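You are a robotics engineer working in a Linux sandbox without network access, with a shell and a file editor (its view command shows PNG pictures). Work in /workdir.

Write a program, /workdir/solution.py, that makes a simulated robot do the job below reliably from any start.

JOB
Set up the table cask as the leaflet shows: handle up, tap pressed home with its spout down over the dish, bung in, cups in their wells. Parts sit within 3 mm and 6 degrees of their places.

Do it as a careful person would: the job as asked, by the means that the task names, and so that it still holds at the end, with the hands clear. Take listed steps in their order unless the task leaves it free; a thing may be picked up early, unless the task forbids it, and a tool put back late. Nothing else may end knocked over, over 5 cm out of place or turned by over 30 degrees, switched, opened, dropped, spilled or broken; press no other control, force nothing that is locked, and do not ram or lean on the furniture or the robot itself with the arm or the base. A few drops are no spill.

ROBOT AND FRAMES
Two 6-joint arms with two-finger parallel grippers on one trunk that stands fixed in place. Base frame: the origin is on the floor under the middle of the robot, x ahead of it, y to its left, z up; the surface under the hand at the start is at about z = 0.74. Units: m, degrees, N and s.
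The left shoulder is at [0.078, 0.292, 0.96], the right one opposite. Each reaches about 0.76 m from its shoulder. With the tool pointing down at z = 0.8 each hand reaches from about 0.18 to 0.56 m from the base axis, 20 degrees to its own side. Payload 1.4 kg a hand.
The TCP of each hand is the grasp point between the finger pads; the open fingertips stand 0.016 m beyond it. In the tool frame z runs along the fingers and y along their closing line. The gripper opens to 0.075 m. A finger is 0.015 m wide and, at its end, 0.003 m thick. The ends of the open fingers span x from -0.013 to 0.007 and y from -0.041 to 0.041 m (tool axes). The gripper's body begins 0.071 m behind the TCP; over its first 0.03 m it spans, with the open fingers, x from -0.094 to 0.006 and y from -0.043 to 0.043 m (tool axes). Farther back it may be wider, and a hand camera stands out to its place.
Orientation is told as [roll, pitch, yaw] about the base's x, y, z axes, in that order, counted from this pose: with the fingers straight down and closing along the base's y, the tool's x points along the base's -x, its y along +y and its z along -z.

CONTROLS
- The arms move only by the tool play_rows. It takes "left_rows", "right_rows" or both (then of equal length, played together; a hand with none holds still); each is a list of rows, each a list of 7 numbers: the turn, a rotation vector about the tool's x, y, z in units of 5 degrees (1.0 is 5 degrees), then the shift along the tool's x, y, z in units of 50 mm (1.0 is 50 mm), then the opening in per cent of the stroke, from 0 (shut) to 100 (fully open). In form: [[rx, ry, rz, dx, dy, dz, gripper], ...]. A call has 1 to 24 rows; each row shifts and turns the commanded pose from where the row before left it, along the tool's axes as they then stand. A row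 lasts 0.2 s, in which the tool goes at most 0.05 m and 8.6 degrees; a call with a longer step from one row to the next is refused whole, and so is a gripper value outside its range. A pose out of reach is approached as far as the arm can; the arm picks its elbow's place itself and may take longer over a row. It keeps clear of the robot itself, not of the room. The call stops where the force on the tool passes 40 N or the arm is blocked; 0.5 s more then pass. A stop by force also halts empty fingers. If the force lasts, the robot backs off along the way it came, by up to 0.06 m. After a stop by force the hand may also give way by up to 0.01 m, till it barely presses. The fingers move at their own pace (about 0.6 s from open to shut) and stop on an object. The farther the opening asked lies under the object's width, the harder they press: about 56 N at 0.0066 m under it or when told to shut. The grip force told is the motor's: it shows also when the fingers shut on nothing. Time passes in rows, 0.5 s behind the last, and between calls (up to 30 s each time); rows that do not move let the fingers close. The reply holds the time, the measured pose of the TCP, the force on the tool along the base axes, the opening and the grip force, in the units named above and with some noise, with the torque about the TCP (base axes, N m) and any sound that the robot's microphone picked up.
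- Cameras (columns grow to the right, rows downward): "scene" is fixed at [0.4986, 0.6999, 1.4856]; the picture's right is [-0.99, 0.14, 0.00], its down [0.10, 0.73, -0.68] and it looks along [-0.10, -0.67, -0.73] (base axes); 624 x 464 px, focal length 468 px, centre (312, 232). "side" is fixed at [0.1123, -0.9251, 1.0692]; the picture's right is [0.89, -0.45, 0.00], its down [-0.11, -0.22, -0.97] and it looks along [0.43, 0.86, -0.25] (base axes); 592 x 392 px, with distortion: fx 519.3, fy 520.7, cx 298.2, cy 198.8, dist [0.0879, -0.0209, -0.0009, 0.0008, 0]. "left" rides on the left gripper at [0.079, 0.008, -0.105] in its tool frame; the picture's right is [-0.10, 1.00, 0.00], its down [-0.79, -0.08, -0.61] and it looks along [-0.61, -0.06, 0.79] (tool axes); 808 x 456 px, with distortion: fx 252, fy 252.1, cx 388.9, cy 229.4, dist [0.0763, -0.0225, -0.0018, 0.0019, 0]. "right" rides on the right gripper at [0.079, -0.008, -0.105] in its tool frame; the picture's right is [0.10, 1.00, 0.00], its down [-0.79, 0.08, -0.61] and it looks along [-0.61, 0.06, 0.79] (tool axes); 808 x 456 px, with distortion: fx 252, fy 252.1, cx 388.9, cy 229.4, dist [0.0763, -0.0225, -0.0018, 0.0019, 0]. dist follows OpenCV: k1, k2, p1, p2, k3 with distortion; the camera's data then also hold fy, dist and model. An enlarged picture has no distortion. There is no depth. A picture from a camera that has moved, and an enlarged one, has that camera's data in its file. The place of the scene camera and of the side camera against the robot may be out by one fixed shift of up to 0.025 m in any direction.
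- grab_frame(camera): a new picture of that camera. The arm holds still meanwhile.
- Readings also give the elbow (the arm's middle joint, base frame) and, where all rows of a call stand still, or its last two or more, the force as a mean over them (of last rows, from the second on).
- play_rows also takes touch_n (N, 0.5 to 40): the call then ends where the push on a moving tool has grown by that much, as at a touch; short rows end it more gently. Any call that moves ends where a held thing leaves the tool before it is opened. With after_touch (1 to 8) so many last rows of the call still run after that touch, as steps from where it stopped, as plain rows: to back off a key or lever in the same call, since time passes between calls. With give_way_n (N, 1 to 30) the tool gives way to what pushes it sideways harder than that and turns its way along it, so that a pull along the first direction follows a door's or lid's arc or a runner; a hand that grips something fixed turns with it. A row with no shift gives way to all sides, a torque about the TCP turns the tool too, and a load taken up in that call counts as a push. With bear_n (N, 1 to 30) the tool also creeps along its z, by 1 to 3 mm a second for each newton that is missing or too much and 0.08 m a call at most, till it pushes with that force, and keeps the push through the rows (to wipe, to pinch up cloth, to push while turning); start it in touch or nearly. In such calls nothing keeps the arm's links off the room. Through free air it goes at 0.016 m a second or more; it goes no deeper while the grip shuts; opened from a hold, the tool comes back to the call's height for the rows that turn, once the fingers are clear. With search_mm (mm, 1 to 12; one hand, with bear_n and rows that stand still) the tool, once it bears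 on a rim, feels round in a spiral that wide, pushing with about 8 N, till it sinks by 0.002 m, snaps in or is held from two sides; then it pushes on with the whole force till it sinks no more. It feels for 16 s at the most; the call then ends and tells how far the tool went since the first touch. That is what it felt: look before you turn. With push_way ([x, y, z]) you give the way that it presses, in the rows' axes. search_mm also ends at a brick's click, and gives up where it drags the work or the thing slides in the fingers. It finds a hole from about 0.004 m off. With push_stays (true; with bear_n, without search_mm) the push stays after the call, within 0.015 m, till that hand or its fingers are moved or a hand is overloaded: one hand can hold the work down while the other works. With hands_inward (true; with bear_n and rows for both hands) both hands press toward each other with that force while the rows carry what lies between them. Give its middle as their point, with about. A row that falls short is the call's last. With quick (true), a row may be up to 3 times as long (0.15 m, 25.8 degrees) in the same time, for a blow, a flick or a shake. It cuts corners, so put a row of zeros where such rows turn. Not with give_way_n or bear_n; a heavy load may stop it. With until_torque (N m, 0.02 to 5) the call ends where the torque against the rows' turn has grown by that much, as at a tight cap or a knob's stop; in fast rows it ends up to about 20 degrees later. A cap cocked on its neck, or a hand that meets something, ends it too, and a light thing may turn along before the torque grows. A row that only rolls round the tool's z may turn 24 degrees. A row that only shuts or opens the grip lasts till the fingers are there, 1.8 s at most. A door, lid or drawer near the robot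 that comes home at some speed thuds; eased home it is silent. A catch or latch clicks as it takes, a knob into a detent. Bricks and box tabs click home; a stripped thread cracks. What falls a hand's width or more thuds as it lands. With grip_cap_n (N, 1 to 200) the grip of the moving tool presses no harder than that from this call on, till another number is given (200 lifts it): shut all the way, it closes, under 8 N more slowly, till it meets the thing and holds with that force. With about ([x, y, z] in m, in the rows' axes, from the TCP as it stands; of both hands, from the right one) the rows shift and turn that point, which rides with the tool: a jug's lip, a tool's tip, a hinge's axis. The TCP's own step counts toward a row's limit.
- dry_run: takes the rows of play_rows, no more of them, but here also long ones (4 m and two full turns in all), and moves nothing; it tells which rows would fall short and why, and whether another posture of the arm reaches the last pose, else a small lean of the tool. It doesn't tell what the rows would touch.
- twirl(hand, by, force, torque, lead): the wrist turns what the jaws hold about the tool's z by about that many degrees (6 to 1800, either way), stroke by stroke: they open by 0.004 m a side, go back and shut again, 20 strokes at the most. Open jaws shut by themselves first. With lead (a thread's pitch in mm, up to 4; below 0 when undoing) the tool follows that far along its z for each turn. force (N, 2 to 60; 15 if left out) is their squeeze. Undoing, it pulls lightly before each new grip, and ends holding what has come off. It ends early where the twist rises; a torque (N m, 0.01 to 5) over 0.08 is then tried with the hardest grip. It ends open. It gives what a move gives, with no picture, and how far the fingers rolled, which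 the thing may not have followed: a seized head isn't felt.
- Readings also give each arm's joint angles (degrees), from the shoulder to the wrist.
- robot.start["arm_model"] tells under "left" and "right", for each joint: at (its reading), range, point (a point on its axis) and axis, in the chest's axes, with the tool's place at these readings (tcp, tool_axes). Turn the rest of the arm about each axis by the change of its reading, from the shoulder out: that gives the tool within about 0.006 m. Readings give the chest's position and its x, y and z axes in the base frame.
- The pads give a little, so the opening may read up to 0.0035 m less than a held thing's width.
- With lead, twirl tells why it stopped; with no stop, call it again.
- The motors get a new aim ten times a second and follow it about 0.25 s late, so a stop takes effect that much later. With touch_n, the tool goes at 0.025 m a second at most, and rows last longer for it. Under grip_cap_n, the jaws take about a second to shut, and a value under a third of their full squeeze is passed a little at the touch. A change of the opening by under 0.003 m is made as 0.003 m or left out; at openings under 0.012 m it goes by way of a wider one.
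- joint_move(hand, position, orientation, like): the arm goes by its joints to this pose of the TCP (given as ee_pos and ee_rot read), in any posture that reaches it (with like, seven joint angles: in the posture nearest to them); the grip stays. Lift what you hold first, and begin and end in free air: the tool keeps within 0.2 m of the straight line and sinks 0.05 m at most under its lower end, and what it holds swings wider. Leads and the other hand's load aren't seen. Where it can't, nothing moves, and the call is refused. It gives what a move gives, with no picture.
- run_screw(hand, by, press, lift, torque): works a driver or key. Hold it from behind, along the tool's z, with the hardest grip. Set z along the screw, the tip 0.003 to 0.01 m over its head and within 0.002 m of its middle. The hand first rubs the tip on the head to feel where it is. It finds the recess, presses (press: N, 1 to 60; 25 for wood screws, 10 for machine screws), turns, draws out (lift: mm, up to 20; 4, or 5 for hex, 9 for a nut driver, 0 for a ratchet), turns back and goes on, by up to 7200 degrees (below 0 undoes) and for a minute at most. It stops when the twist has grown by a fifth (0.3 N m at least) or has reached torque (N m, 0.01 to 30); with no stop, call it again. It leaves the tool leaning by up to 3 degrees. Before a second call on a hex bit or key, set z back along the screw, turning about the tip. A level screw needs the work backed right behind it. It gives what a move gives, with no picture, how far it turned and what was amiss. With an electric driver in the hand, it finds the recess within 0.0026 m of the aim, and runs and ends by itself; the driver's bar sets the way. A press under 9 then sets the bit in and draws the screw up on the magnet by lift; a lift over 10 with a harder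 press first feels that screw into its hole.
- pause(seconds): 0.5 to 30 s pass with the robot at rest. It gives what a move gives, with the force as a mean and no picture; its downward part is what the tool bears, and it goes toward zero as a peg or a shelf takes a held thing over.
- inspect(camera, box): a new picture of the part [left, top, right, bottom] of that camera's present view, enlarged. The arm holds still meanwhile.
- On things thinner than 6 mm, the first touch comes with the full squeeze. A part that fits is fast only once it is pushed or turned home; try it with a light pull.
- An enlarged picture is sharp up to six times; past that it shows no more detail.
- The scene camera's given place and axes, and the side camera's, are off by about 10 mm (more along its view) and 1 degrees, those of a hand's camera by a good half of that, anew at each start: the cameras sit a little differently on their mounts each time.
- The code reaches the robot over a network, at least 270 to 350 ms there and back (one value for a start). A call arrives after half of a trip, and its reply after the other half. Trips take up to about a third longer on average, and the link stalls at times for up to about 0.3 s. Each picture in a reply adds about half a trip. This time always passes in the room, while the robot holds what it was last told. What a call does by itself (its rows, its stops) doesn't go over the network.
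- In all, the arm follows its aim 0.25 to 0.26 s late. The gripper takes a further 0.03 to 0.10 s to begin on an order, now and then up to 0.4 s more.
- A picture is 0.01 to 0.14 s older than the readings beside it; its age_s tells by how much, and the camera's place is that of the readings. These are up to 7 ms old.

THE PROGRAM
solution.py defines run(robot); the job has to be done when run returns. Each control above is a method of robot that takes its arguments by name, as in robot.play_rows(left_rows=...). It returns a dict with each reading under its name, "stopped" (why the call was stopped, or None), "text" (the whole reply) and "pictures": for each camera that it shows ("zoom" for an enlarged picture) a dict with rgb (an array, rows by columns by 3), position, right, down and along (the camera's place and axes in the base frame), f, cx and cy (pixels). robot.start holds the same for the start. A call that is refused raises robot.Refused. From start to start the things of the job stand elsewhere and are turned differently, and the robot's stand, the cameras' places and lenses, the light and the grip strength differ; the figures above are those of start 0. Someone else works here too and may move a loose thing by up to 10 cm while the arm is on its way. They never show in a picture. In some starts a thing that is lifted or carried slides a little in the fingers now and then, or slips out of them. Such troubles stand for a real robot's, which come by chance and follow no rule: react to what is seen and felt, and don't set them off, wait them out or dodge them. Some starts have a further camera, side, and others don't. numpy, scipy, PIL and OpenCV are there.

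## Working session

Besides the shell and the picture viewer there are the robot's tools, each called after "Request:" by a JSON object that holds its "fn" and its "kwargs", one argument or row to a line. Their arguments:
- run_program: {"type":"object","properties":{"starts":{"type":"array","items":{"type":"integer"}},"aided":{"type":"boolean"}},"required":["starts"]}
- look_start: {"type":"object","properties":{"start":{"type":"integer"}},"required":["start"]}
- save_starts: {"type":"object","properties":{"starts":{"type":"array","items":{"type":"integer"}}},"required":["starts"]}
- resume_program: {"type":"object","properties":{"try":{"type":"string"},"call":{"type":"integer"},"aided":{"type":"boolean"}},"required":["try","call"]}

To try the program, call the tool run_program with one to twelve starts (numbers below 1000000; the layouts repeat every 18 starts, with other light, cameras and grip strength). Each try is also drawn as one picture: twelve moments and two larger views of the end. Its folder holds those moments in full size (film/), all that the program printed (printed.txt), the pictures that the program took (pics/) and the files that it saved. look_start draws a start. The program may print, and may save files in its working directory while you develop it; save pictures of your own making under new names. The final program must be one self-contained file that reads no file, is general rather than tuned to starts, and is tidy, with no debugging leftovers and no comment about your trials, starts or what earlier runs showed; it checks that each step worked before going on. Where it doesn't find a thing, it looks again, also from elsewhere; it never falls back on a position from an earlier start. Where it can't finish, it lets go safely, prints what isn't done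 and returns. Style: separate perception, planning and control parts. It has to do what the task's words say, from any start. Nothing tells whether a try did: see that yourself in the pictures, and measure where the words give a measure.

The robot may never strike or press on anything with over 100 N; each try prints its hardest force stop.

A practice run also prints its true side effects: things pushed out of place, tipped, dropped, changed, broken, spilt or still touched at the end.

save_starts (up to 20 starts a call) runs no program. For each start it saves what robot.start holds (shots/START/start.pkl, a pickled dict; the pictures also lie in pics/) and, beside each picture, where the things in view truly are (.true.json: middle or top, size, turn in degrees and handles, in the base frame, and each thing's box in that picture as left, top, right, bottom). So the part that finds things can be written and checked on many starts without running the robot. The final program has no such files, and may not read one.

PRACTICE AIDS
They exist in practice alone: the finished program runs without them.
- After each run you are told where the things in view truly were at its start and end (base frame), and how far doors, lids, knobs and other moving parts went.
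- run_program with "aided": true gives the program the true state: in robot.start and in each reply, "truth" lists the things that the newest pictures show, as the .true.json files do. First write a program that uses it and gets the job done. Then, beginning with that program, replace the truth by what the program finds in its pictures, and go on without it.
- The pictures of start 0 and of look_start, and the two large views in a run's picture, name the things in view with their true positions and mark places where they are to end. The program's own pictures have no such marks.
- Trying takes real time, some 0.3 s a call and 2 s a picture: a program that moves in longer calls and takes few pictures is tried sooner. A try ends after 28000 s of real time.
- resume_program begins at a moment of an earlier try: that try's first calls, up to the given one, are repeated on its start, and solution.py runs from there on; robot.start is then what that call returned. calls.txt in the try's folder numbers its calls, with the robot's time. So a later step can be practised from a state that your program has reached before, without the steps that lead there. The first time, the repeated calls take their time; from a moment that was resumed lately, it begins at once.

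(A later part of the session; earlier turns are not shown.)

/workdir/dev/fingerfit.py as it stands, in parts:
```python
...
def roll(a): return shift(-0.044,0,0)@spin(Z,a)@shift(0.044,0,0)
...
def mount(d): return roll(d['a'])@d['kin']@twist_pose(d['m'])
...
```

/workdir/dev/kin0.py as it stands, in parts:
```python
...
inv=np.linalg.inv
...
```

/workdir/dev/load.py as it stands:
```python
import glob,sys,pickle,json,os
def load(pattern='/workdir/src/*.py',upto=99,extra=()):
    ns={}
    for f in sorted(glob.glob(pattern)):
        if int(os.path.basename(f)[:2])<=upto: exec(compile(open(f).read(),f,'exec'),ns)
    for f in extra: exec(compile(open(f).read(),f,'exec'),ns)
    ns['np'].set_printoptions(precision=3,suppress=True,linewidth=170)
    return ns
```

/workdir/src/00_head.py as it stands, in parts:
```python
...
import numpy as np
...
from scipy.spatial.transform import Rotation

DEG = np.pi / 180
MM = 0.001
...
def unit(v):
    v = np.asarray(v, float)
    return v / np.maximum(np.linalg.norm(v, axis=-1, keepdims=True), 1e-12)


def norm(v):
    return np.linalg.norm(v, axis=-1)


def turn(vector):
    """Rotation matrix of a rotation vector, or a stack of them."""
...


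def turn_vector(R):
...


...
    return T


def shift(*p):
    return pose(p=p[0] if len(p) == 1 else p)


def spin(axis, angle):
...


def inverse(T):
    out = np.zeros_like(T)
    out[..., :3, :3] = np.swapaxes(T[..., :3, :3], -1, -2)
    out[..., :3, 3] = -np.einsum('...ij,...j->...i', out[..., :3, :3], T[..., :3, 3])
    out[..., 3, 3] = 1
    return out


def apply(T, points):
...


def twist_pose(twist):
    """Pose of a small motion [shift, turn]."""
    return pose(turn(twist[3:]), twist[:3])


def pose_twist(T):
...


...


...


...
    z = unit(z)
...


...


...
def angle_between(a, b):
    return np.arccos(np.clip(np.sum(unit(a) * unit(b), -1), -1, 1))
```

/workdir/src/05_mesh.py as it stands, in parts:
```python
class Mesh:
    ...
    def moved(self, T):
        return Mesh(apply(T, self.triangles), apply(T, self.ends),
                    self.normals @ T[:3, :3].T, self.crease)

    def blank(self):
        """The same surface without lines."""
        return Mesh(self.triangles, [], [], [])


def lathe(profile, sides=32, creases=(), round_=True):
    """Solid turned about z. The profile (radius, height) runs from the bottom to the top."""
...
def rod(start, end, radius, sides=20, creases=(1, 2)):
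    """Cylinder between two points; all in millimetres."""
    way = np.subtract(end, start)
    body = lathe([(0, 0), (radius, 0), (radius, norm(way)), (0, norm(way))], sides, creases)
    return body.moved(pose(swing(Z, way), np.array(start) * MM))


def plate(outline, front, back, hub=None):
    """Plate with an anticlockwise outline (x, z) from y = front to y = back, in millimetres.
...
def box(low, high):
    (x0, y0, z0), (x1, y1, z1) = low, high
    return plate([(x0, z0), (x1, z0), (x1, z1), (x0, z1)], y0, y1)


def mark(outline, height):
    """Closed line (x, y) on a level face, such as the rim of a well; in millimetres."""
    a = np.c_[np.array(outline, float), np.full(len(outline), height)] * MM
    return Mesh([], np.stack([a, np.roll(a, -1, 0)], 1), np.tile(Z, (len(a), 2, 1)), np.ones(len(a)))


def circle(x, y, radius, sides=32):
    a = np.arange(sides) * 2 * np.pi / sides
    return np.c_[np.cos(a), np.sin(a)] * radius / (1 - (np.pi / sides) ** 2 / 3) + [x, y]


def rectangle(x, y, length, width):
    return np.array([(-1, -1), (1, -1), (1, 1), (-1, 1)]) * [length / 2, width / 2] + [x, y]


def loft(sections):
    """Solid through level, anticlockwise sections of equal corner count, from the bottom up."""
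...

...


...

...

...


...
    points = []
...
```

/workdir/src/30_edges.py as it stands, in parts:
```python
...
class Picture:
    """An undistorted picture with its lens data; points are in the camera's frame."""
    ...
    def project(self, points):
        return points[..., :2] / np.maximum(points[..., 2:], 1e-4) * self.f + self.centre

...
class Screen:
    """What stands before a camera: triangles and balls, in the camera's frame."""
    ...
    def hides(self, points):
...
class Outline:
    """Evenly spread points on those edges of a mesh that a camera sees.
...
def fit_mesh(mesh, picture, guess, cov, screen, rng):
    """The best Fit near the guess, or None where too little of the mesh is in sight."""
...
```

View /tmp/a.png

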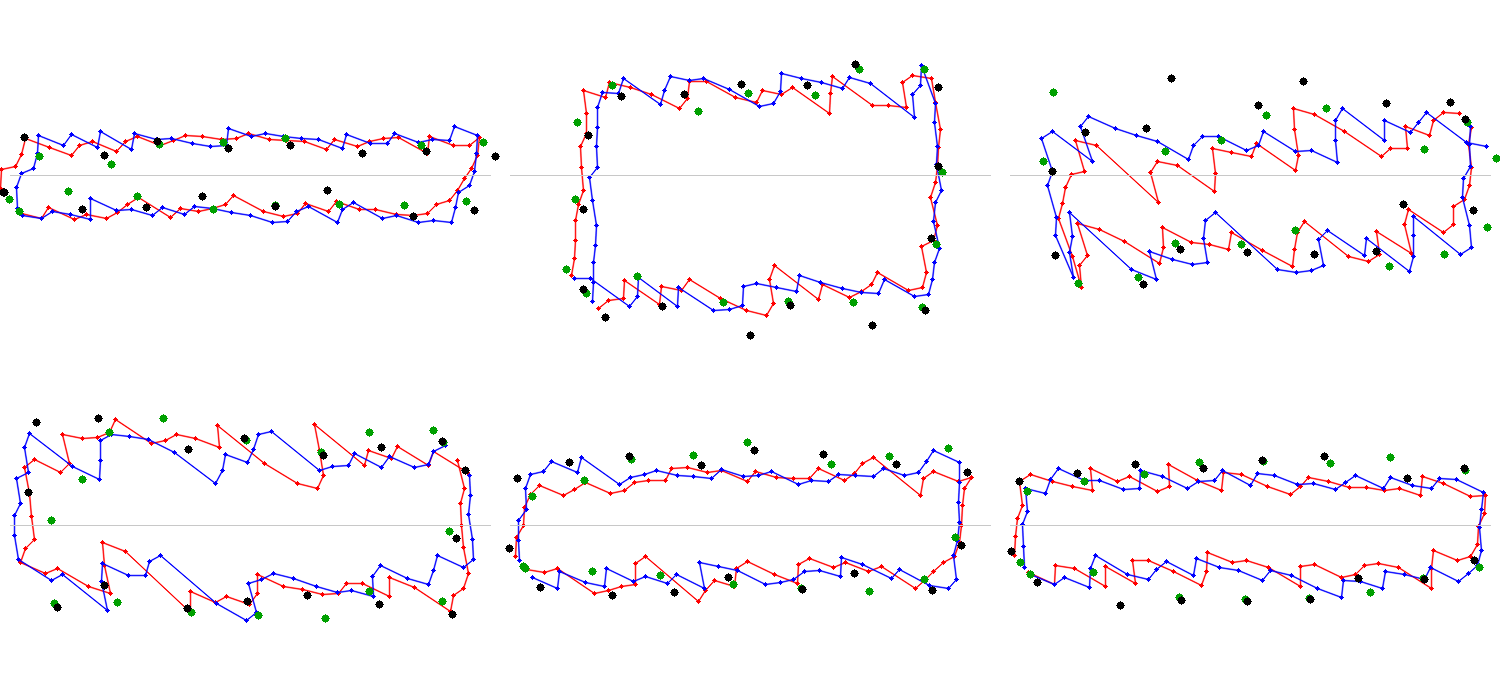

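```bash
cd /workdir
python - <<'E'
s=open('src/00_head.py').read()
s=s.replace('''from scipy.spatial.transform''','''from scipy.spatial import ConvexHull
from scipy.spatial.transform''')
s=s.replace('''    """Rotation matrix of a rotation vector, or a stack of them."""
    return Rotation.from_rotvec(vector).as_matrix()''','''    """Rotation matrix of a rotation vector, or a stack of them."""
    vector = np.array(vector, float)
    return Rotation.from_rotvec(vector.reshape(-1, 3)).as_matrix().reshape(vector.shape + (3,))''')
s=s.replace('''    return Rotation.from_matrix(R).as_rotvec()''','''    return Rotation.from_matrix(np.reshape(R, (-1, 3, 3))).as_rotvec().reshape(R.shape[:-1])''')
s=s.replace('''def pose(R=None, p=None):
    T = np.eye(4)
    if R is not None:
        T[:3, :3] = R
    if p is not None:
        T[:3, 3] = p
    return T
''','''def pose(R=np.eye(3), p=(0, 0, 0)):
    T = np.zeros(np.broadcast_shapes(np.shape(R)[:-2], np.shape(p)[:-1]) + (4, 4))
    T[..., :3, :3], T[..., :3, 3], T[..., 3, 3] = R, p, 1
    return T
''')
s=s.replace('''    return pose(turn(np.asarray(axis) * angle))''','''    return pose(turn(np.multiply.outer(angle, axis)))''')
s=s.replace('''    return np.asarray(points) @ T[:3, :3].T + T[:3, 3]''','''    """Points moved by a pose; a stack of poses gives a stack of copies."""
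    origin = T[:3, 3] if T.ndim == 2 else T[..., None, :3, 3]
    return np.asarray(points) @ np.swapaxes(T[..., :3, :3], -1, -2) + origin''')
s=s.replace('''    return np.r_[T[:3, 3], turn_vector(T[:3, :3])]
''','''    return np.concatenate([T[..., :3, 3], turn_vector(T[..., :3, :3])], -1)


def adjoint(T):
    """Turns a small motion in the frame T into the same motion in the frame that T is given in."""
    R = T[:3, :3]
    return np.block([[R, np.cross(T[:3, 3], R.T).T], [np.zeros((3, 3)), R]])


def spread(shifts, turns):
    """Covariance of a small motion from its standard deviations in millimetres and degrees."""
    return np.diag(np.r_[np.ones(3) * shifts * MM, np.ones(3) * turns * DEG] ** 2)


def frame(z, y, origin=(0, 0, 0)):
    """Pose with this z axis, whose y axis is as near to y as can be."""
    z = unit(z)
    x = unit(np.cross(y, z))
    return pose(np.stack(np.broadcast_arrays(x, np.cross(z, x), z), -1), origin)


def swing(a, b):
    """The least rotation that takes direction a to direction b."""
    axis = np.cross(a, b)
    if norm(axis) < 1e-9:
        axis = np.cross(a, X if abs(unit(a)[0]) < 0.9 else Y)
    return turn(unit(axis) * angle_between(a, b))
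''')
open('src/00_head.py','w').write(s.rstrip()+'\n')
s=open('src/05_mesh.py').read()
s=s.replace('''    R = Rotation.align_vectors([unit(way)], [Z])[0].as_matrix()
''','').replace('pose(R, np.array(start) * MM)','pose(swing(Z, way), np.array(start) * MM)')
s+='''

BEVELS = unit([v for v in itertools.product((-1, 0, 1), repeat=3) if any(v)])


class Solid:
    """Convex piece around some corners, kept as planes for quick distances."""

    def __init__(self, corners):
        corners = np.reshape(corners, (-1, 3))
        faces = ConvexHull(corners).equations[:, :3]
        self.normals = unit(np.unique(np.round(np.r_[faces, BEVELS], 2), axis=0))
        self.offsets = (corners @ self.normals.T).max(0)
        self.low, self.high = corners.min(0), corners.max(0)

    def distance(self, points):
        return (points @ self.normals.T - self.offsets).max(-1)


def surface_points(mesh, cell):
    """About one point in each cell of a grid that the mesh passes through, extremes preferred."""
    points = []
    for corners in mesh.triangles:
        steps = np.linspace(0, 1, 2 + int(2 * norm(corners - np.roll(corners, 1, 0)).max() / cell))
        a, b = (g.ravel() for g in np.meshgrid(steps, steps))
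        points.append(np.c_[a, (1 - a) * b, (1 - a) * (1 - b)] @ corners)
    points = np.concatenate(points)
    points = points[np.argsort(-norm(points - (points.min(0) + points.max(0)) / 2))]
    return points[np.unique(np.floor(points / cell), axis=0, return_index=True)[1]]
'''
open('src/05_mesh.py','w').write(s)
E
cat > src/10_shapes.py <<'E'


# ======================================================================================
# The kit: shapes of its parts (in millimetres) and where the leaflet puts them
# ======================================================================================

class Kind:
    """What all things of one kind have in common.

    pieces are meshes whose hulls make up the solid. rests are the poses in which the thing can
    lie on a level face at height zero. copies is how many turns about its z leave it the same.
    """

    def __init__(self, name, mesh, pieces=None, rests=(np.eye(4),), copies=1, mass=0.0):
        self.name, self.mesh, self.rests, self.mass = name, mesh, rests, mass
        self.solids = [Solid(piece.triangles) for piece in pieces or [mesh]]
        self.round = copies > 2
        self.same = spin(Z, np.arange(copies) * 2 * np.pi / copies)
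        corners = mesh.triangles.reshape(-1, 3)
        self.middle = (corners.min(0) + corners.max(0)) / 2
        self.radius = norm(corners - self.middle).max()
        self.points = surface_points(mesh, np.clip(self.radius / 4, 6 * MM, 18 * MM))


def lying(mesh, up):
    """The rest of a mesh on that face of its hull whose inner normal is nearest to up."""
    faces = ConvexHull(mesh.triangles.reshape(-1, 3)).equations
    face = faces[np.argmin(faces[:, :3] @ unit(up))]
    return shift(0, 0, -face[3]) @ pose(swing(-face[:3], Z))


PLINTH_TOP = 24
WELL_DEPTH = 10
CUP_WELLS = [(98, 50), (-98, 50), (98, -40), (-98, -40)]
DISH_WELL = (0, -73)
SLOTS = [(0, 77), (0, -7)]
RACK_TOP = 17
RACK_SLOTS = [(0, 30), (0, -30)]
BLOCK_TOP = 20
BLOCK_HOLES = [(-30, 0, 5.8), (30, 0, 6.7)]


def plinth_kind():
    body = box((-130, -110, 0), (130, 110, PLINTH_TOP))
    rims = [circle(*well, 18.85) for well in CUP_WELLS] + [circle(*DISH_WELL, 24.9)]
    rims += [rectangle(*slot, 70.3, 12.4) for slot in SLOTS]
    return Kind('plinth', sum((mark(rim, PLINTH_TOP) for rim in rims), body))


def block_kind():
    body = box((-60, -30, 0), (60, 30, BLOCK_TOP))
    return Kind('tap block', sum((mark(circle(*hole), BLOCK_TOP) for hole in BLOCK_HOLES), body))


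def saddle_kind():
    """The origin is in the middle of the shoulders; the tenon points down."""
    def both_sides(half):
        return half + [(-x, z) for x, z in half[::-1]]

    horn = [(44, 29.8), (54, 73.7), (44, 73.7), (14, 43.8)]
    foot = [(50, 0), (50, 11.7), (44, 29.8)]
    mesh = plate(both_sides([(35, -10), (35, 0)] + foot + horn[1:]), -5.8, 5.8, hub=(0, 5))
    pieces = [both_sides(foot + horn[-1:]), horn, both_sides(horn)[4:], both_sides([(35, -10), (35, 0)])]
    return Kind('saddle', mesh, [plate(piece, -6, 6) for piece in pieces],
                [lying(mesh, Y), lying(mesh, Z)], copies=2, mass=0.04)


def cask_kind():
    """The origin is in the middle of the blind head; z points to the tap, y to the handle."""
    low = [(43.9, 0), (44.7, 1.75), (46.9, 14), (49.9, 32), (51.7, 50), (52.4, 58)]
    staves = low + [(51.85, 70)] + [(r, 140 - z) for r, z in low[::-1]]
    body = lathe([(0, 2), (38, 2), (38, 0)] + staves + [(38, 140), (38, 138), (0, 138)], 20,
                 (2, 4, 5, 7, 8, 10, 11, 13, 14, 16), round_=False)
    tap_boss = rod((0, -20, 137), (0, -20, 152), 12, 24, (2,)) + mark(circle(0, -20, 5.8, 20), 152)
    bung_boss = rod((0, 0, 40), (0, 0, 63), 12, 24, (2,)) + mark(circle(0, 0, 6.4, 20), 63)
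    handle = [rod((0, 82, 70), (0, 82, 114), 7.8)]
    handle += [rod((0, 40, z), (0, 77, z), 2.75, 12, ()) for z in (62, 122)]
    handle += [rod((0, 77, z), (0, 82, end), 2.75, 8, ()).blank() for z, end in ((62, 70), (122, 114))]
    pieces = [body, tap_boss, bung_boss.moved(shift(0, 0, 32 * MM) @ spin(X, -90 * DEG))] + handle
    mesh = sum(pieces[1:], body)
    rests = [np.eye(4)] + [shift(0, 0, 52 * MM) @ pose(swing(up, Z)) for up in (Y, X - Y / 3, -X - Y / 3)]
    return Kind('cask', mesh, pieces, rests, mass=0.3)


def tap_kind():
    """The origin is at the shoulder; z points to the front, y to the key."""
    key = plate([(11.8, 27), (11.8, 29), (10.6, 30.1), (-10.6, 30.1), (-11.8, 29), (-11.8, 27),
                 (-10.6, 25.8), (10.6, 25.8)], 14.3, 22.7)
    key.crease[:] = False
    barrel = lathe([(0, -11), (3.95, -11), (5.46, -9.5), (5.46, 0), (8.95, 0), (8.95, 38), (7, 40), (0, 40)],
                   24, (1, 3, 4, 6))
    rest = [rod((0, 0, 28), (0, -24, 28), 4, 16), rod((0, 0, 28), (0, 15.3, 28), 3.5, 16), key]
    mesh = sum(rest, barrel)
    pieces = [rod((0, 0, -11), (0, 0, 0), 5.5, 12), rod((0, 0, 0), (0, 0, 40), 9, 12)] + rest
    sides = [shift(0, 0, 9 * MM) @ pose(swing((x, 0.2, 0), Z)) for x in (0.98, -0.98)]
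    return Kind('tap', mesh, pieces, sides + [lying(mesh, -Z)], mass=0.06)


def turned_kind(name, profile, creases, side, mass):
    mesh = lathe(profile, 32, creases)
    ups = [Z, -Z] + ([side] if side is not None else [])
    return Kind(name, mesh, [lathe(profile, 16)], [lying(mesh, up) for up in ups], copies=24, mass=mass)


def leaflet_kind():
    """The origin is in the middle of the sheet's foot; the sheet leans back towards x."""
    sheet = box((0, -205, 0), (3, 205, 325)).moved(spin(Y, 32 * DEG))
    return Kind('leaflet', sheet, [sheet + box((0, -205, 0), (190, 205, 3))])


PLINTH = plinth_kind()
RACK = Kind('saddle rack', box((-60, -55, 0), (60, 55, RACK_TOP)), copies=2)
BLOCK = block_kind()
LEAFLET = leaflet_kind()
SADDLE = saddle_kind()
CASK = cask_kind()
TAP = tap_kind()
DISH = turned_kind('dish', [(0, 0), (24, 0), (24, 22), (20.8, 22), (20.8, 3), (0, 3)], (1, 2, 3), X, 0.03)
CUP = turned_kind('cup', [(0, 0), (17.1, 0), (18.15, 17), (20.2, 33), (22, 46), (18.9, 46), (15, 4), (0, 4)],
                  (1, 4, 5), (1, 0, 0.1), 0.03)
BUNG = turned_kind('bung', [(0, 0), (4.85, 0), (6.25, 1.4), (6.25, 11), (11, 11), (11, 27), (9, 29), (0, 29)],
                   (1, 3, 4, 5, 6), X, 0.01)


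def at(*millimetres):
    return shift(np.array(millimetres) * MM)


SADDLE_SEATS = [at(*slot, PLINTH_TOP) for slot in SLOTS]
DISH_SEAT = at(*DISH_WELL, PLINTH_TOP - WELL_DEPTH)
CUP_SEATS = [at(*well, PLINTH_TOP - WELL_DEPTH) for well in CUP_WELLS]
CASK_SEAT = at(0, 105, PLINTH_TOP + 100) @ spin(X, 90 * DEG)
TAP_SEAT = at(0, -20, 152)
BUNG_SEAT = at(0, 52, 32) @ spin(X, -90 * DEG)
E
cat > src/20_robot.py <<'E'


# ======================================================================================
# The robot's model
# ======================================================================================

JOINT_AXES = np.array([Z, Y, Y, Y, X, Z])
JOINT_STEPS = np.array([(0, 0, 0), (20, 0, 0), (0, 0, 264), (-60, 0, 245), (0, 0, 74), (0, 0, 0)]) * MM
TOOL_STEP = at(44, 0, 166.3)
JOINT_LOW = np.array([-140, -86, 24, -87, -87, -117]) * DEG
JOINT_HIGH = np.array([140, 116, 173, 87, 87, 117]) * DEG
LINK_MASSES = [(1, 1.24, (0, 0, 0.13)), (2, 0.85, (-0.054, 0, 0.12)), (3, 0.46, (0, 0, 0.054)),
               (4, 0.35, (0.03, 0, 0)), (5, 0.6, (0, 0, 0.07))]
GRAVITY = -9.81 * Z
STROKE = 75 * MM
FINGERTIP = 15 * MM


def link_frames(q):
    """Frames of the six links and of the tool, from the arm's base; q may be a stack."""
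    frames = [np.eye(4)]
    for axis, step, angle in zip(JOINT_AXES, JOINT_STEPS, np.moveaxis(q, -1, 0)):
        frames.append(frames[-1] @ pose(turn(np.multiply.outer(angle, axis)), step))
    return np.stack(frames[1:] + [frames[-1] @ TOOL_STEP], -3)


def joint_angles(tool):
    """Joint angles, elbow up, for a tool pose from the arm's base; NaN where it is too far."""
    R = tool[..., :3, :3]
    wrist = tool[..., :3, 3] - R @ TOOL_STEP[:3, 3]
    heading = np.arctan2(wrist[..., 1], wrist[..., 0])
    M = turn(np.multiply.outer(-heading, Z)) @ R
    pitch = np.arctan2(M[..., 0, 2], M[..., 2, 2]) % (2 * np.pi)
    upper, fore, short = norm(JOINT_STEPS[2:5])
    out = norm(wrist[..., :2]) - JOINT_STEPS[1, 0] - short * np.sin(pitch)
    up = wrist[..., 2] - short * np.cos(pitch)
    cosine = (out ** 2 + up ** 2 - upper ** 2 - fore ** 2) / (2 * upper * fore)
    bend = np.arccos(np.where(abs(cosine) <= 1, cosine, np.nan))
    shoulder = np.arctan2(out, up) - np.arctan2(fore * np.sin(bend), upper + fore * np.cos(bend))
    elbow = bend + np.arctan2(-JOINT_STEPS[3, 0], JOINT_STEPS[3, 2])
    return np.stack([heading, shoulder, elbow, pitch - shoulder - elbow,
                     -np.arcsin(np.clip(M[..., 1, 2], -1, 1)), np.arctan2(M[..., 1, 0], M[..., 1, 1])], -1)


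def jacobian(frames, point):
    """Shift of a point of the hand and turn of the hand for each joint, in the frames' axes."""
    axes = np.einsum('...jab,jb->...ja', frames[..., :6, :3, :3], JOINT_AXES)
    levers = np.asarray(point)[..., None, :] - frames[..., :6, :3, 3]
    return np.swapaxes(np.concatenate([np.cross(axes, levers), axes], -1), -1, -2)


def joint_torques(frames, point, force):
    """Torques that a force on a point of the hand puts on the joints."""
    return np.einsum('...ij,...i->...j', jacobian(frames, point)[..., :3, :], force)


def own_weight(frames):
    torques = 0
    for link, mass, centre in LINK_MASSES:
        point = frames[..., link, :3, :3] @ centre + frames[..., link, :3, 3]
        torques = torques + joint_torques(frames, point, mass * GRAVITY) * (np.arange(6) <= link)
    return torques


def sag(torques):
    """How far the links hang beyond their motors' readings under these torques."""
    return (torques * [0, 0.04, 0, 0.32, 0.24, 0] + np.tanh(torques / 0.1) * [0, 0, 0, 0.1, 0.17, 0]) * DEG


# A finger's sections in the tool's frame: z, its x range, its y range beyond half the opening.
FINGER = np.array([(-66, -94, 7, 4, 24), (-58, -94, 7, 4, 24), (-51.7, -75, 6.7, 3.3, 23.8),
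                   (-43.3, -56.5, 6.5, 2.8, 20.7), (-12, -29.3, 6.5, 0.8, 7.5),
                   (5, -14, 6.3, 0, 4.5), (14.9, -4.2, 6.4, 0, 2.7)])
CARRIAGE = box((-94, -48, -87), (7, 48, -58)).blank()


def finger_mesh(opening, sections=FINGER):
    """Both fingers, with a crease along the inner edge that faces the hand's camera."""
    half = opening / 2 / MM
    meshes = []
    for side, crease in ((1, 1), (-1, 2)):
        rings = []
        for z, x0, x1, inner, outer in sections:
            y0, y1 = sorted([side * (half + inner), side * (half + outer)])
            rings.append([(x0, y0, z), (x1, y0, z), (x1, y1, z), (x0, y1, z)])
        meshes.append(loft(rings))
        meshes[-1].crease[crease:-4:4] = True
    return meshes[0] + meshes[1]


def finger_points():
    """Points on the faces of the finger on the +y side of a shut hand."""
    points = []
    for z in (15, 9, 2, -5, -12, -22, -32, -43, -52, -64):
        x0, x1, inner, outer = (np.interp(z, FINGER[:, 0], column) for column in FINGER.T[1:])
        count = 2 + int((x1 - x0) / (8 + (15 - z) / 4))
        points += [(x, y, z) for x in np.linspace(x0, x1, count) for y in (inner, outer)]
    return np.array(points) * MM


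FINGER_POINTS = finger_points()

# Balls (x, y, z, radius) that cover the arm, for each of its frames.
ARM_BALLS = {
    1: [(0, 0, -50, 50)] + [(0, 0, z, 48 if z in (0, 264) else 38) for z in range(0, 265, 44)],
    2: [(-35, 0, 20, 42)] + [(-60, 0, z, 36) for z in range(45, 246, 40)],
    3: [(0, 0, 0, 44), (-57, 0, 74, 40), (-30, 0, 45, 36), (25, 0, 55, 28)],
    4: [(0, 0, 0, 38), (0, 0, 30, 35)],
    6: [(-44, 0, -105, 35), (-88, 0, -100, 22), (88, 0, -117, 26)]
       + [(x, 0, -118, 11) for x in (0, 20, 40, 60)]
       + [(x, y, -75, 15) for x in (-84, -58, -30, -4) for y in (-37, -13, 13, 37)],
}
BALL_RADII = np.array([ball[3] for balls in ARM_BALLS.values() for ball in balls]) * MM
BALL_LINKS = np.array([link for link, balls in ARM_BALLS.items() for _ in balls])
TRUNK = Kind('trunk', box((-90, -450, 790), (170, 450, 856)),
             [box((-90, -450, 790), (170, 450, 856)), rod((0, 0, 800), (0, 0, 1700), 45, 12)])


def ball_centres(frames):
    return np.concatenate([apply(frames[..., link, :, :], np.array(balls)[:, :3] * MM)
                           for link, balls in ARM_BALLS.items()], -2)


def both_fingers(opening):
    one = FINGER_POINTS + opening / 2 * Y
    return np.r_[one, one * [1, -1, 1]]
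E
cat > /tmp/t7.py <<'E'
import sys,time; sys.path.insert(0,'/workdir/dev')
from load import *
t=time.time(); globals().update(load(upto=30)); print(time.time()-t)
for k in (PLINTH,SADDLE,CASK,TAP,DISH,CUP,BUNG,LEAFLET): print(k.name,len(k.points),[len(s.normals) for s in k.solids],len(k.mesh.triangles),[(r[2,:3].round(2).tolist(),round(r[2,3]*1000,1)) for r in k.rests])
print(len(FINGER_POINTS),len(BALL_RADII))
q=np.random.uniform(JOINT_LOW*.5,JOINT_HIGH*.5,(5,6)); q[:,2]=1.5; print(abs(joint_angles(link_frames(q)[:,6])-q).max())
from PIL import Image
ims=[]
for s,cam in ((0,'scene'),(12,'scene'),(5,'scene'),(15,'scene')):
    st=pickle.load(open(f'/workdir/shots/{s}/start.pkl','rb')); pic=Picture(st['pictures'][cam]); C=inverse(pic.told)
    k=900/pic.size[0]; im=np.ascontiguousarray(cv2.resize((255*(pic.rgb/255)**.6).astype('u1'),None,fx=k,fy=k))[:600]
    for h,sg in(('left',-1),('right',1)):
        a=st[h+'_joint angles']; q=np.array([sg*a[0],a[1],a[3],a[4],sg*(a[5]-90),sg*a[6]])*DEG
        F=shift(0.06,-sg*0.3,0.96)@link_frames(q); c=apply(C,ball_centres(F))
        for p,r in zip(c,BALL_RADII):
            if p[2]>0.1: cv2.circle(im,tuple((pic.project(p)*k).astype(int)),int(k*pic.f*r/p[2]),(0,255,0),1,cv2.LINE_AA)
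        for u in pic.project(apply(C@F[6],both_fingers(0.075)))*k: cv2.circle(im,tuple(u.astype(int)),1,(255,0,0),-1)
    ims.append(np.pad(im,((0,600-len(im)),(0,0),(0,0))))
Image.fromarray(np.vstack([np.hstack(ims[:2]),np.hstack(ims[2:])])).save('/tmp/a.png')
E
OMP_NUM_THREADS=1 python /tmp/t7.py
```

```text
0.6267447471618652
plinth 448 [26] 16 [([0.0, 0.0, 1.0], np.float64(0.0))]
saddle 68 [30, 28, 28, 26] 64 [([0.0, 1.0, 0.0], np.float64(5.8)), ([0.0, 0.0, 1.0], np.float64(10.0))]
cask 192 [242, 50, 50, 42, 34, 34, 36, 36] 1112 [([0.0, 0.0, 1.0], np.float64(0.0)), ([0.0, 1.0, 0.0], np.float64(52.0)), ([0.95, -0.32, 0.0], np.float64(52.0)), ([-0.95, -0.32, 0.0], np.float64(52.0))]
tap 108 [34, 34, 42, 42, 28] 448 [([0.98, 0.2, 0.0], np.float64(9.0)), ([-0.98, 0.2, 0.0], np.float64(9.0)), ([0.0, 0.0, -1.0], np.float64(40.0))]
dish 176 [42] 256 [([0.0, 0.0, 1.0], np.float64(0.0)), ([0.0, 0.0, -1.0], np.float64(22.0)), ([1.0, 0.1, 0.0], np.float64(24.0))]
cup 152 [42] 384 [([0.0, 0.0, 1.0], np.float64(0.0)), ([0.0, 0.0, -1.0], np.float64(46.0)), ([0.99, 0.1, 0.11], np.float64(17.0))]
bung 68 [90] 384 [([0.0, 0.0, 1.0], np.float64(0.0)), ([0.0, 0.0, -1.0], np.float64(29.0)), ([1.0, 0.1, 0.0], np.float64(11.0))]
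leaflet 649 [31] 16 [([0.0, 0.0, 1.0], np.float64(0.0))]
80 44
1.1102230246251565e-15
```

View /tmp/a.png

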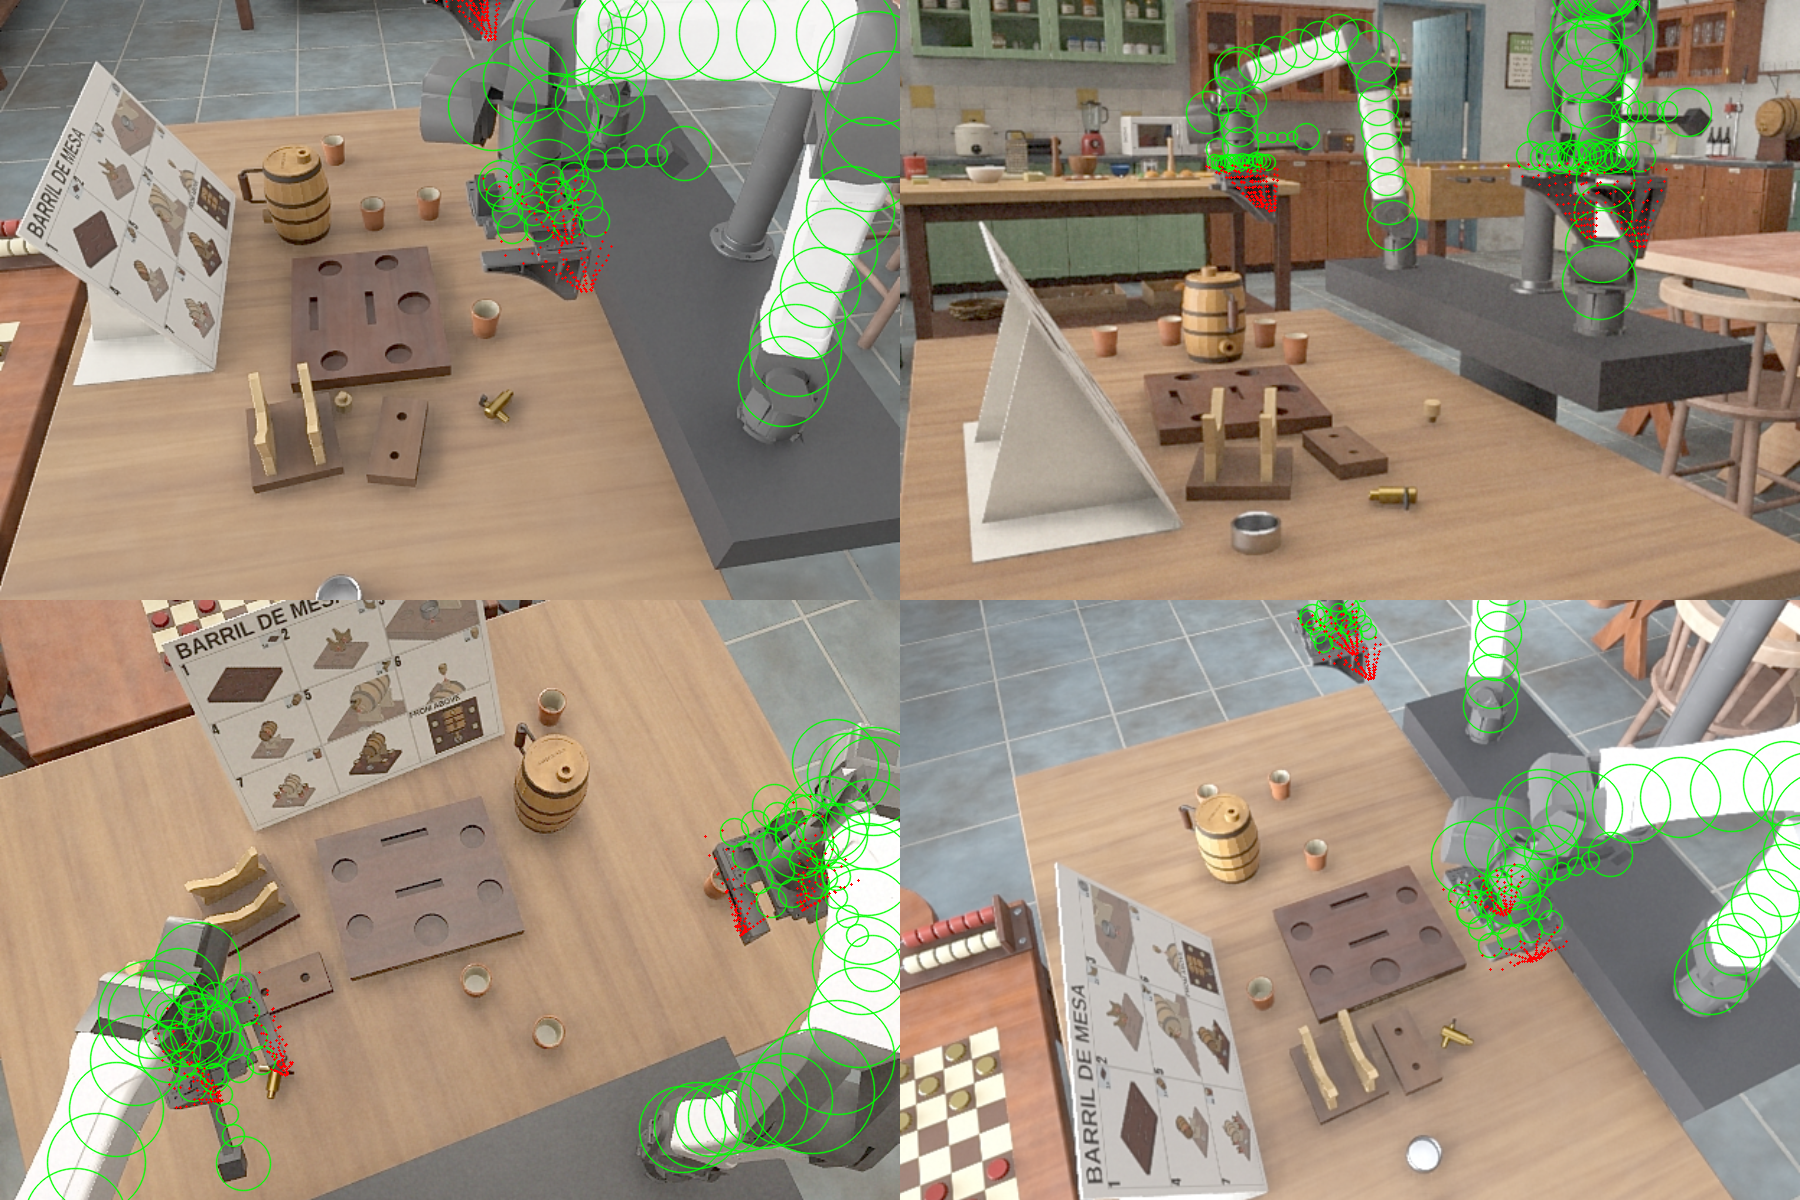

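```bash
cd /workdir && cat > src/40_world.py <<'E'


# ======================================================================================
# Perception: one Kalman filter for where the cameras, the hands and the things truly are
# ======================================================================================

class Guess:
    """An uncertain pose. slope tells its small motion for each number of the filter."""

    __array_ufunc__ = None

    def __init__(self, T, slope):
        self.T, self.slope = T, slope

    def __matmul__(self, other):
        if isinstance(other, Guess):
            return Guess(self.T @ other.T, adjoint(inverse(other.T)) @ self.slope + other.slope)
        return Guess(self.T @ other, adjoint(inverse(other)) @ self.slope)

    def inverse(self):
        return Guess(inverse(self.T), -adjoint(self.T) @ self.slope)


class Block:
    """Six numbers of the filter, which correct a pose or six joint angles."""

    def __init__(self, value, first):
        self.value = value
        self.span = slice(first, first + 6)
        self.slope = np.eye(6, Filter.SIZE, first)

    def guess(self):
        return Guess(self.value, self.slope)

    def correct(self, step):
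        self.value = self.value @ twist_pose(step) if self.value.ndim == 2 else self.value + step


class Filter:
    SIZE = 6 * 28
    FIT_FLOOR = spread(0.12, 0.06)

    def __init__(self):
        self.cov = np.zeros((self.SIZE, self.SIZE))
        self.blocks = []

    def add(self, value, cov):
        self.blocks.append(Block(value, 6 * len(self.blocks)))
        self.reset(self.blocks[-1], value, cov)
        return self.blocks[-1]

    def reset(self, block, value, cov):
        block.value = value
        self.cov[block.span] = self.cov[:, block.span] = 0
        self.cov[block.span, block.span] = cov

    def assign(self, block, guess):
        rows = guess.slope @ self.cov
        block.value = guess.T
        self.cov[block.span], self.cov[:, block.span] = rows, rows.T
        self.cov[block.span, block.span] = rows @ guess.slope.T

    def loosen(self, block, cov):
        self.cov[block.span, block.span] += cov

    def fade(self, block, kept, deviation):
        """Keeps a share of each of a block's numbers and lets the rest be drawn anew."""
        block.value = block.value * kept
        self.cov[block.span] *= kept[:, None]
        self.cov[:, block.span] *= kept
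        self.loosen(block, np.diag((1 - kept ** 2) * deviation ** 2))

    def cov_of(self, guess):
        return guess.slope @ self.cov @ guess.slope.T

    def learn(self, guess, T, weight, pull=np.zeros(6)):
        """Takes in that the guessed pose was found at T, with weight and pull as in Fit."""
        damp = np.linalg.inv(np.eye(6) + weight @ self.FIT_FLOOR)
        pull = damp @ (weight @ pose_twist(inverse(guess.T) @ T) + pull)
        weight = damp @ weight
        shared = self.cov @ guess.slope.T
        gain = shared @ np.linalg.inv(np.eye(6) + weight @ guess.slope @ shared)
        step = gain @ pull
        self.cov -= gain @ weight @ shared.T
        self.cov = (self.cov + self.cov.T) / 2
        for block in self.blocks:
            block.correct(step[block.span])


class Limb:
    """What is known about one arm: its readings, and how its true pose differs from them."""

    PLAY = np.array([0.22, 0, 0, 0.03, 0.06, 0.05]) * DEG
    WANDER = np.array([0.1, 0.06, 0.06, 0.14, 0.14, 0.1]) * DEG

    def __init__(self, name, filter_, start):
        self.name, self.filter = name, filter_
        self.sign = 1 if name == 'right' else -1
        points = start['arm_model'][name]['point']
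        self.root = shift(np.round(np.add(start['chest position'], [*points[0][:2], points[1][2]]), 3))
        self.base = filter_.add(self.root @ at(3, 0, 0) @ spin(Y, -0.9 * DEG),
                                spread((9, 6, 3), (0.25, 0.25, 0.3)))
        self.zero = filter_.add(np.array([0, 0.35, 0.25, 0, 0, 0]) * DEG,
                                np.diag(np.array([0.5, 0.4, 0.4, 2.2, 2, 2.4]) * DEG) ** 2)
        self.wander = filter_.add(np.zeros(6), np.diag(self.WANDER ** 2))
        self.slack = np.zeros(6)
        self.held = None
        self.reading = self.read(start)
        self.note(start)

    def read_tool(self, reply):
        R = Rotation.from_euler('xyz', reply[self.name + '_ee_rot'], degrees=True).as_matrix()
        return pose(R * [-1, 1, -1], reply[self.name + '_ee_pos'])

    def read(self, reply):
        """Joint angles as read, made finer with the reading of the tool's place."""
        a = reply[self.name + '_joint angles']
        q = np.array([self.sign * a[0], a[1], a[3], a[4], self.sign * (a[5] - 90), self.sign * a[6]]) * DEG
        frames = self.root @ link_frames(q)
        J = jacobian(frames, frames[6, :3, 3])[:3]
        miss = np.subtract(reply[self.name + '_ee_pos'], frames[6, :3, 3])
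        return q + J.T @ np.linalg.solve(J @ J.T + 0.05 ** 2 * np.eye(3), miss)

    def note(self, reply, passed=()):
        """Takes new readings, reached by way of the joint angles passed."""
        change = np.zeros(6)
        for q in [*passed, self.read(reply)]:
            step = q - self.reading
            slack = np.clip(self.slack - step, -self.PLAY, self.PLAY)
            change += norm(step) / (40 * DEG) + abs(slack - self.slack) / (0.8 * DEG)
            self.reading, self.slack = q, slack
        self.filter.fade(self.wander, np.exp(-change), self.WANDER)
        self.opening = reply[self.name + '_grip_width']

    def load_torques(self, frames):
        if self.held is None:
            return np.zeros(frames.shape[:-3] + (6,))
        centre = apply(self.held.place.value, self.held.kind.middle)
        point = frames[..., 6, :3, :3] @ centre + frames[..., 6, :3, 3]
        return joint_torques(frames, point, self.held.kind.mass * GRAVITY)

    def error(self, q):
        """True joint angles less their readings, play apart, at about the angles q."""
        frames = link_frames(q)
        return self.zero.value + self.wander.value + sag(own_weight(frames) + self.load_torques(frames))

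    @property
    def q(self):
        return self.reading + self.slack + self.error(self.reading)

    def frames(self, q=None):
        return self.base.value @ link_frames(self.q if q is None else q)

    @property
    def tool(self):
        return self.frames()[6]

    def guess(self):
        frames = link_frames(self.q)
        J = adjoint(pose(frames[6, :3, :3].T)) @ jacobian(frames, frames[6, :3, 3])
        return self.base.guess() @ Guess(frames[6], J @ (self.zero.slope + self.wander.slope))

    def solve(self, tool):
        """True joint angles for true tool poses."""
        return joint_angles(inverse(self.base.value) @ tool)

    def margin(self, q):
        """How far the joints are from their limits; below zero where q can't be reached."""
        q = q - self.zero.value
        return np.nan_to_num(np.minimum(q - JOINT_LOW, JOINT_HIGH - q).min(-1), nan=-1)


class Thing:
    """A thing on the table or, with its place given from the tool, in a hand."""

    def __init__(self, kind, filter_):
        self.kind, self.filter = kind, filter_
        self.place = filter_.add(np.eye(4), np.zeros((6, 6)))
        self.known = False
        self.limb = None

    def guess(self):
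        return self.place.guess() if self.limb is None else self.limb.guess() @ self.place.guess()

    @property
    def T(self):
        return self.place.value if self.limb is None else self.limb.tool @ self.place.value

    @property
    def middle(self):
        return apply(self.T, self.kind.middle)

    def own_cov(self, T, shifts, turns):
        """Covariance of a motion about the middle along the axes that T is given in."""
        A = adjoint(inverse(T) @ shift(apply(T, self.kind.middle)))
        cov = A @ spread(shifts, turns) @ A.T
        if self.kind.round:
            cov[5] = cov[:, 5] = 0
        return cov

    def put(self, T, shifts, turns):
        """Starts afresh from the pose T; the deviations are in millimetres and degrees."""
        self.let_go()
        self.known = True
        self.filter.reset(self.place, T, self.own_cov(T, shifts, turns))

    def loosen(self, shifts, turns):
        self.filter.loosen(self.place, self.own_cov(self.place.value, shifts, turns))

    def take(self, limb):
        self.filter.assign(self.place, limb.guess().inverse() @ self.guess())
        self.limb, limb.held = limb, self

    def let_go(self):
        if self.limb is not None:
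            self.filter.assign(self.place, self.guess())
            self.limb.held = None
            self.limb = None


class Camera:
    def __init__(self, name, data, filter_, limb=None, limb_told=np.eye(4)):
        self.name, self.limb = name, limb
        self.size = np.array(data['rgb'].shape[1::-1])
        self.f, self.centre = data['f'], np.array([data['cx'], data['cy']])
        self.bend = data.get('dist', (0, 0))[:2]
        told = inverse(limb_told) @ Picture(data).told
        self.mount = filter_.add(told, spread(5, 0.5) if limb else spread((16, 16, 20), 0.8))

    def guess(self):
        return self.mount.guess() if self.limb is None else self.limb.guess() @ self.mount.guess()

    @property
    def T(self):
        return self.mount.value if self.limb is None else self.limb.tool @ self.mount.value

    def pixels(self, points):
        """Where points in the camera's frame are in its whole picture."""
        xy = points[..., :2] / np.maximum(points[..., 2:], 0.01)
        r2 = np.minimum(np.sum(xy ** 2, -1, keepdims=True), 3)
        return xy * (1 + self.bend[0] * r2 + self.bend[1] * r2 ** 2) * self.f + self.centre

    def holds(self, points):
        pixels = self.pixels(points)
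        return np.all((pixels > 0) & (pixels < self.size), -1) & (points[..., 2] > 0.03)

    def box_around(self, points):
        """The least sharp box of the picture's own shape around points in the camera's frame."""
        pixels = np.clip(self.pixels(points), 0, self.size)
        low, high = pixels.min(0), pixels.max(0)
        size = np.floor(self.size * np.clip(((high - low) / self.size).max(), 1 / 6, 1))
        corner = np.floor(np.clip((low + high - size) / 2, 0, self.size - size))
        return [int(v) for v in (*corner, *(corner + size))]


class World:
    KIT = [PLINTH, LEAFLET, CASK, RACK, BLOCK, SADDLE, SADDLE, DISH, TAP, BUNG, CUP, CUP, CUP, CUP]

    def __init__(self, start):
        self.filter = Filter()
        self.limbs = [Limb(name, self.filter, start) for name in ('left', 'right')]
        self.hand_cameras = {limb: Camera(limb.name, start['pictures'][limb.name], self.filter, limb,
                                          limb.read_tool(start)) for limb in self.limbs}
        self.fixed_cameras = [Camera(name, start['pictures'][name], self.filter)
                              for name in ('scene', 'side') if name in start['pictures']]
        self.cameras = self.fixed_cameras + list(self.hand_cameras.values())
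        self.things = [Thing(kind, self.filter) for kind in self.KIT]

    def all(self, kind):
        return [thing for thing in self.things if thing.kind is kind]

    def one(self, kind):
        return self.all(kind)[0]

    def known(self):
        return [thing for thing in self.things if thing.known]

    def other(self, limb):
        return self.limbs[self.limbs[0] is limb]

    def screens(self, camera, view=None):
        """A function that gives all that stands before the camera, one thing left out.

        With view, a hand camera's pose, its own arm is left out too.
        """
        C = inverse(camera.T if view is None else view)
        triangles = {thing: apply(C @ thing.T, thing.kind.mesh.triangles) for thing in self.known()}
        triangles[TRUNK] = apply(C, TRUNK.mesh.triangles)
        balls = []
        for limb in self.limbs:
            own = limb is camera.limb
            frames = C @ limb.frames()
            hand = finger_mesh(limb.opening + 2 * MM * (limb.held is not None)) + CARRIAGE
            triangles[limb] = apply(inverse(camera.mount.value) if own else frames[6], hand.triangles)
            if not own or view is None:
                balls.append(np.c_[ball_centres(frames), BALL_RADII][BALL_LINKS < (3 if own else 7)])

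        def screen(thing=None):
            return Screen(np.concatenate([t for key, t in triangles.items() if key is not thing]),
                          np.concatenate(balls))
        return screen
E
cat > src/45_eyes.py <<'E'


# ======================================================================================
# Perception: measuring things that are about where they are thought to be
# ======================================================================================

GOOD_MATCH = 0.6
CUBE = np.array(list(itertools.product((-1, 1), repeat=3)))


class Eyes:
    def __init__(self, robot, world):
        self.robot, self.world, self.filter = robot, world, world.filter
        self.rng = np.random.default_rng(0)

    def zoom(self, camera, points=None):
        """A picture of these points of the room, or of all that the camera sees."""
        box_ = [0, 0, *map(int, camera.size)]
        if points is not None:
            box_ = camera.box_around(apply(inverse(camera.T), points))
        return Picture(self.robot.inspect(camera=camera.name, box=box_)['pictures']['zoom'])

    def find_mount(self, limb):
        """Learns how the hand's camera sits from the edges of its own empty fingers."""
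        camera = self.world.hand_cameras[limb]
        fingers = finger_mesh(limb.opening, FINGER[3:])
        reach = apply(limb.tool, fingers.ends.reshape(-1, 3))
        picture = self.zoom(camera, np.concatenate([reach + corner * 12 * MM for corner in CUBE]))
        guess = camera.mount.guess().inverse()
        fit = fit_mesh(fingers, picture, guess.T, self.filter.cov_of(guess), None, self.rng)
        if fit and fit.match > GOOD_MATCH:
            self.filter.learn(guess, fit.T, fit.weight / 4, fit.pull / 4)
            return True
        return False

    def fit(self, thing, camera, picture, screen):
        guess = camera.guess().inverse() @ thing.guess()
        return guess, fit_mesh(thing.kind.mesh, picture, guess.T, self.filter.cov_of(guess), screen, self.rng)

    def measure(self, camera, picture, wanted=()):
        """Learns from the things in a picture. Gives the match of each that is well in sight."""
        matches = {}
        screen = self.world.screens(camera)
        for thing in self.world.known():
            if thing not in wanted and thing.kind not in (PLINTH, CASK, SADDLE):
                continue
            T = inverse(camera.T) @ thing.T
            points = apply(T, thing.kind.points)
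            if not np.any(picture.holds(picture.project(points)) & (points[:, 2] > 0)):
                continue
            outline = Outline(thing.kind.mesh, T, picture, screen(thing))
            if outline.length < 90 or outline.share < (0.3 if thing.kind.radius < 0.04 else 0.08):
                continue
            guess, fit = self.fit(thing, camera, picture, screen(thing))
            matches[thing] = fit.match if fit else 0
            if matches[thing] > GOOD_MATCH:
                self.filter.learn(guess, fit.T, fit.weight, fit.pull)
                screen = self.world.screens(camera)
        return matches

    def in_sight(self, camera, thing, view=None):
        """The share of a thing that a camera sees, or would see from the pose view."""
        points = apply(inverse(camera.T if view is None else view) @ thing.T, thing.kind.points)
        return np.mean(camera.holds(points) & ~self.world.screens(camera, view)(thing).hides(points))

    def look(self, thing, also=(), spot=None, cameras=None):
        """Measures a thing, and its neighbours also, with each camera that sees it.

        The pictures take in the point spot too. Gives the thing's match in each of them.
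        """
        matches = []
        for camera in cameras or self.world.cameras:
            if self.in_sight(camera, thing) < 0.15:
                continue
            guess = camera.guess().inverse() @ thing.guess()
            rim = 12 * MM + 2.5 * np.sqrt(np.trace(self.filter.cov_of(guess)[:3, :3]))
            points = apply(thing.T, thing.kind.points)
            if spot is not None:
                points = np.r_[points, spot + CUBE * 12 * MM]
            picture = self.zoom(camera, np.concatenate([points + corner * rim for corner in unit(CUBE)]))
            found = self.measure(camera, picture, (thing, *also))
            if thing in found:
                matches.append(found[thing])
        return matches

    def doubt(self, thing, base=None, point=(0, 0, 0)):
        """Covariance of a point of a thing, in the room's axes, as against the thing base."""
        guess = thing.guess() @ shift(point)
        R = guess.T[:3, :3]
        if base is not None:
            guess = base.guess().inverse() @ guess
        return R @ self.filter.cov_of(guess)[:3, :3] @ R.T
E
```

```text
(no output)
```

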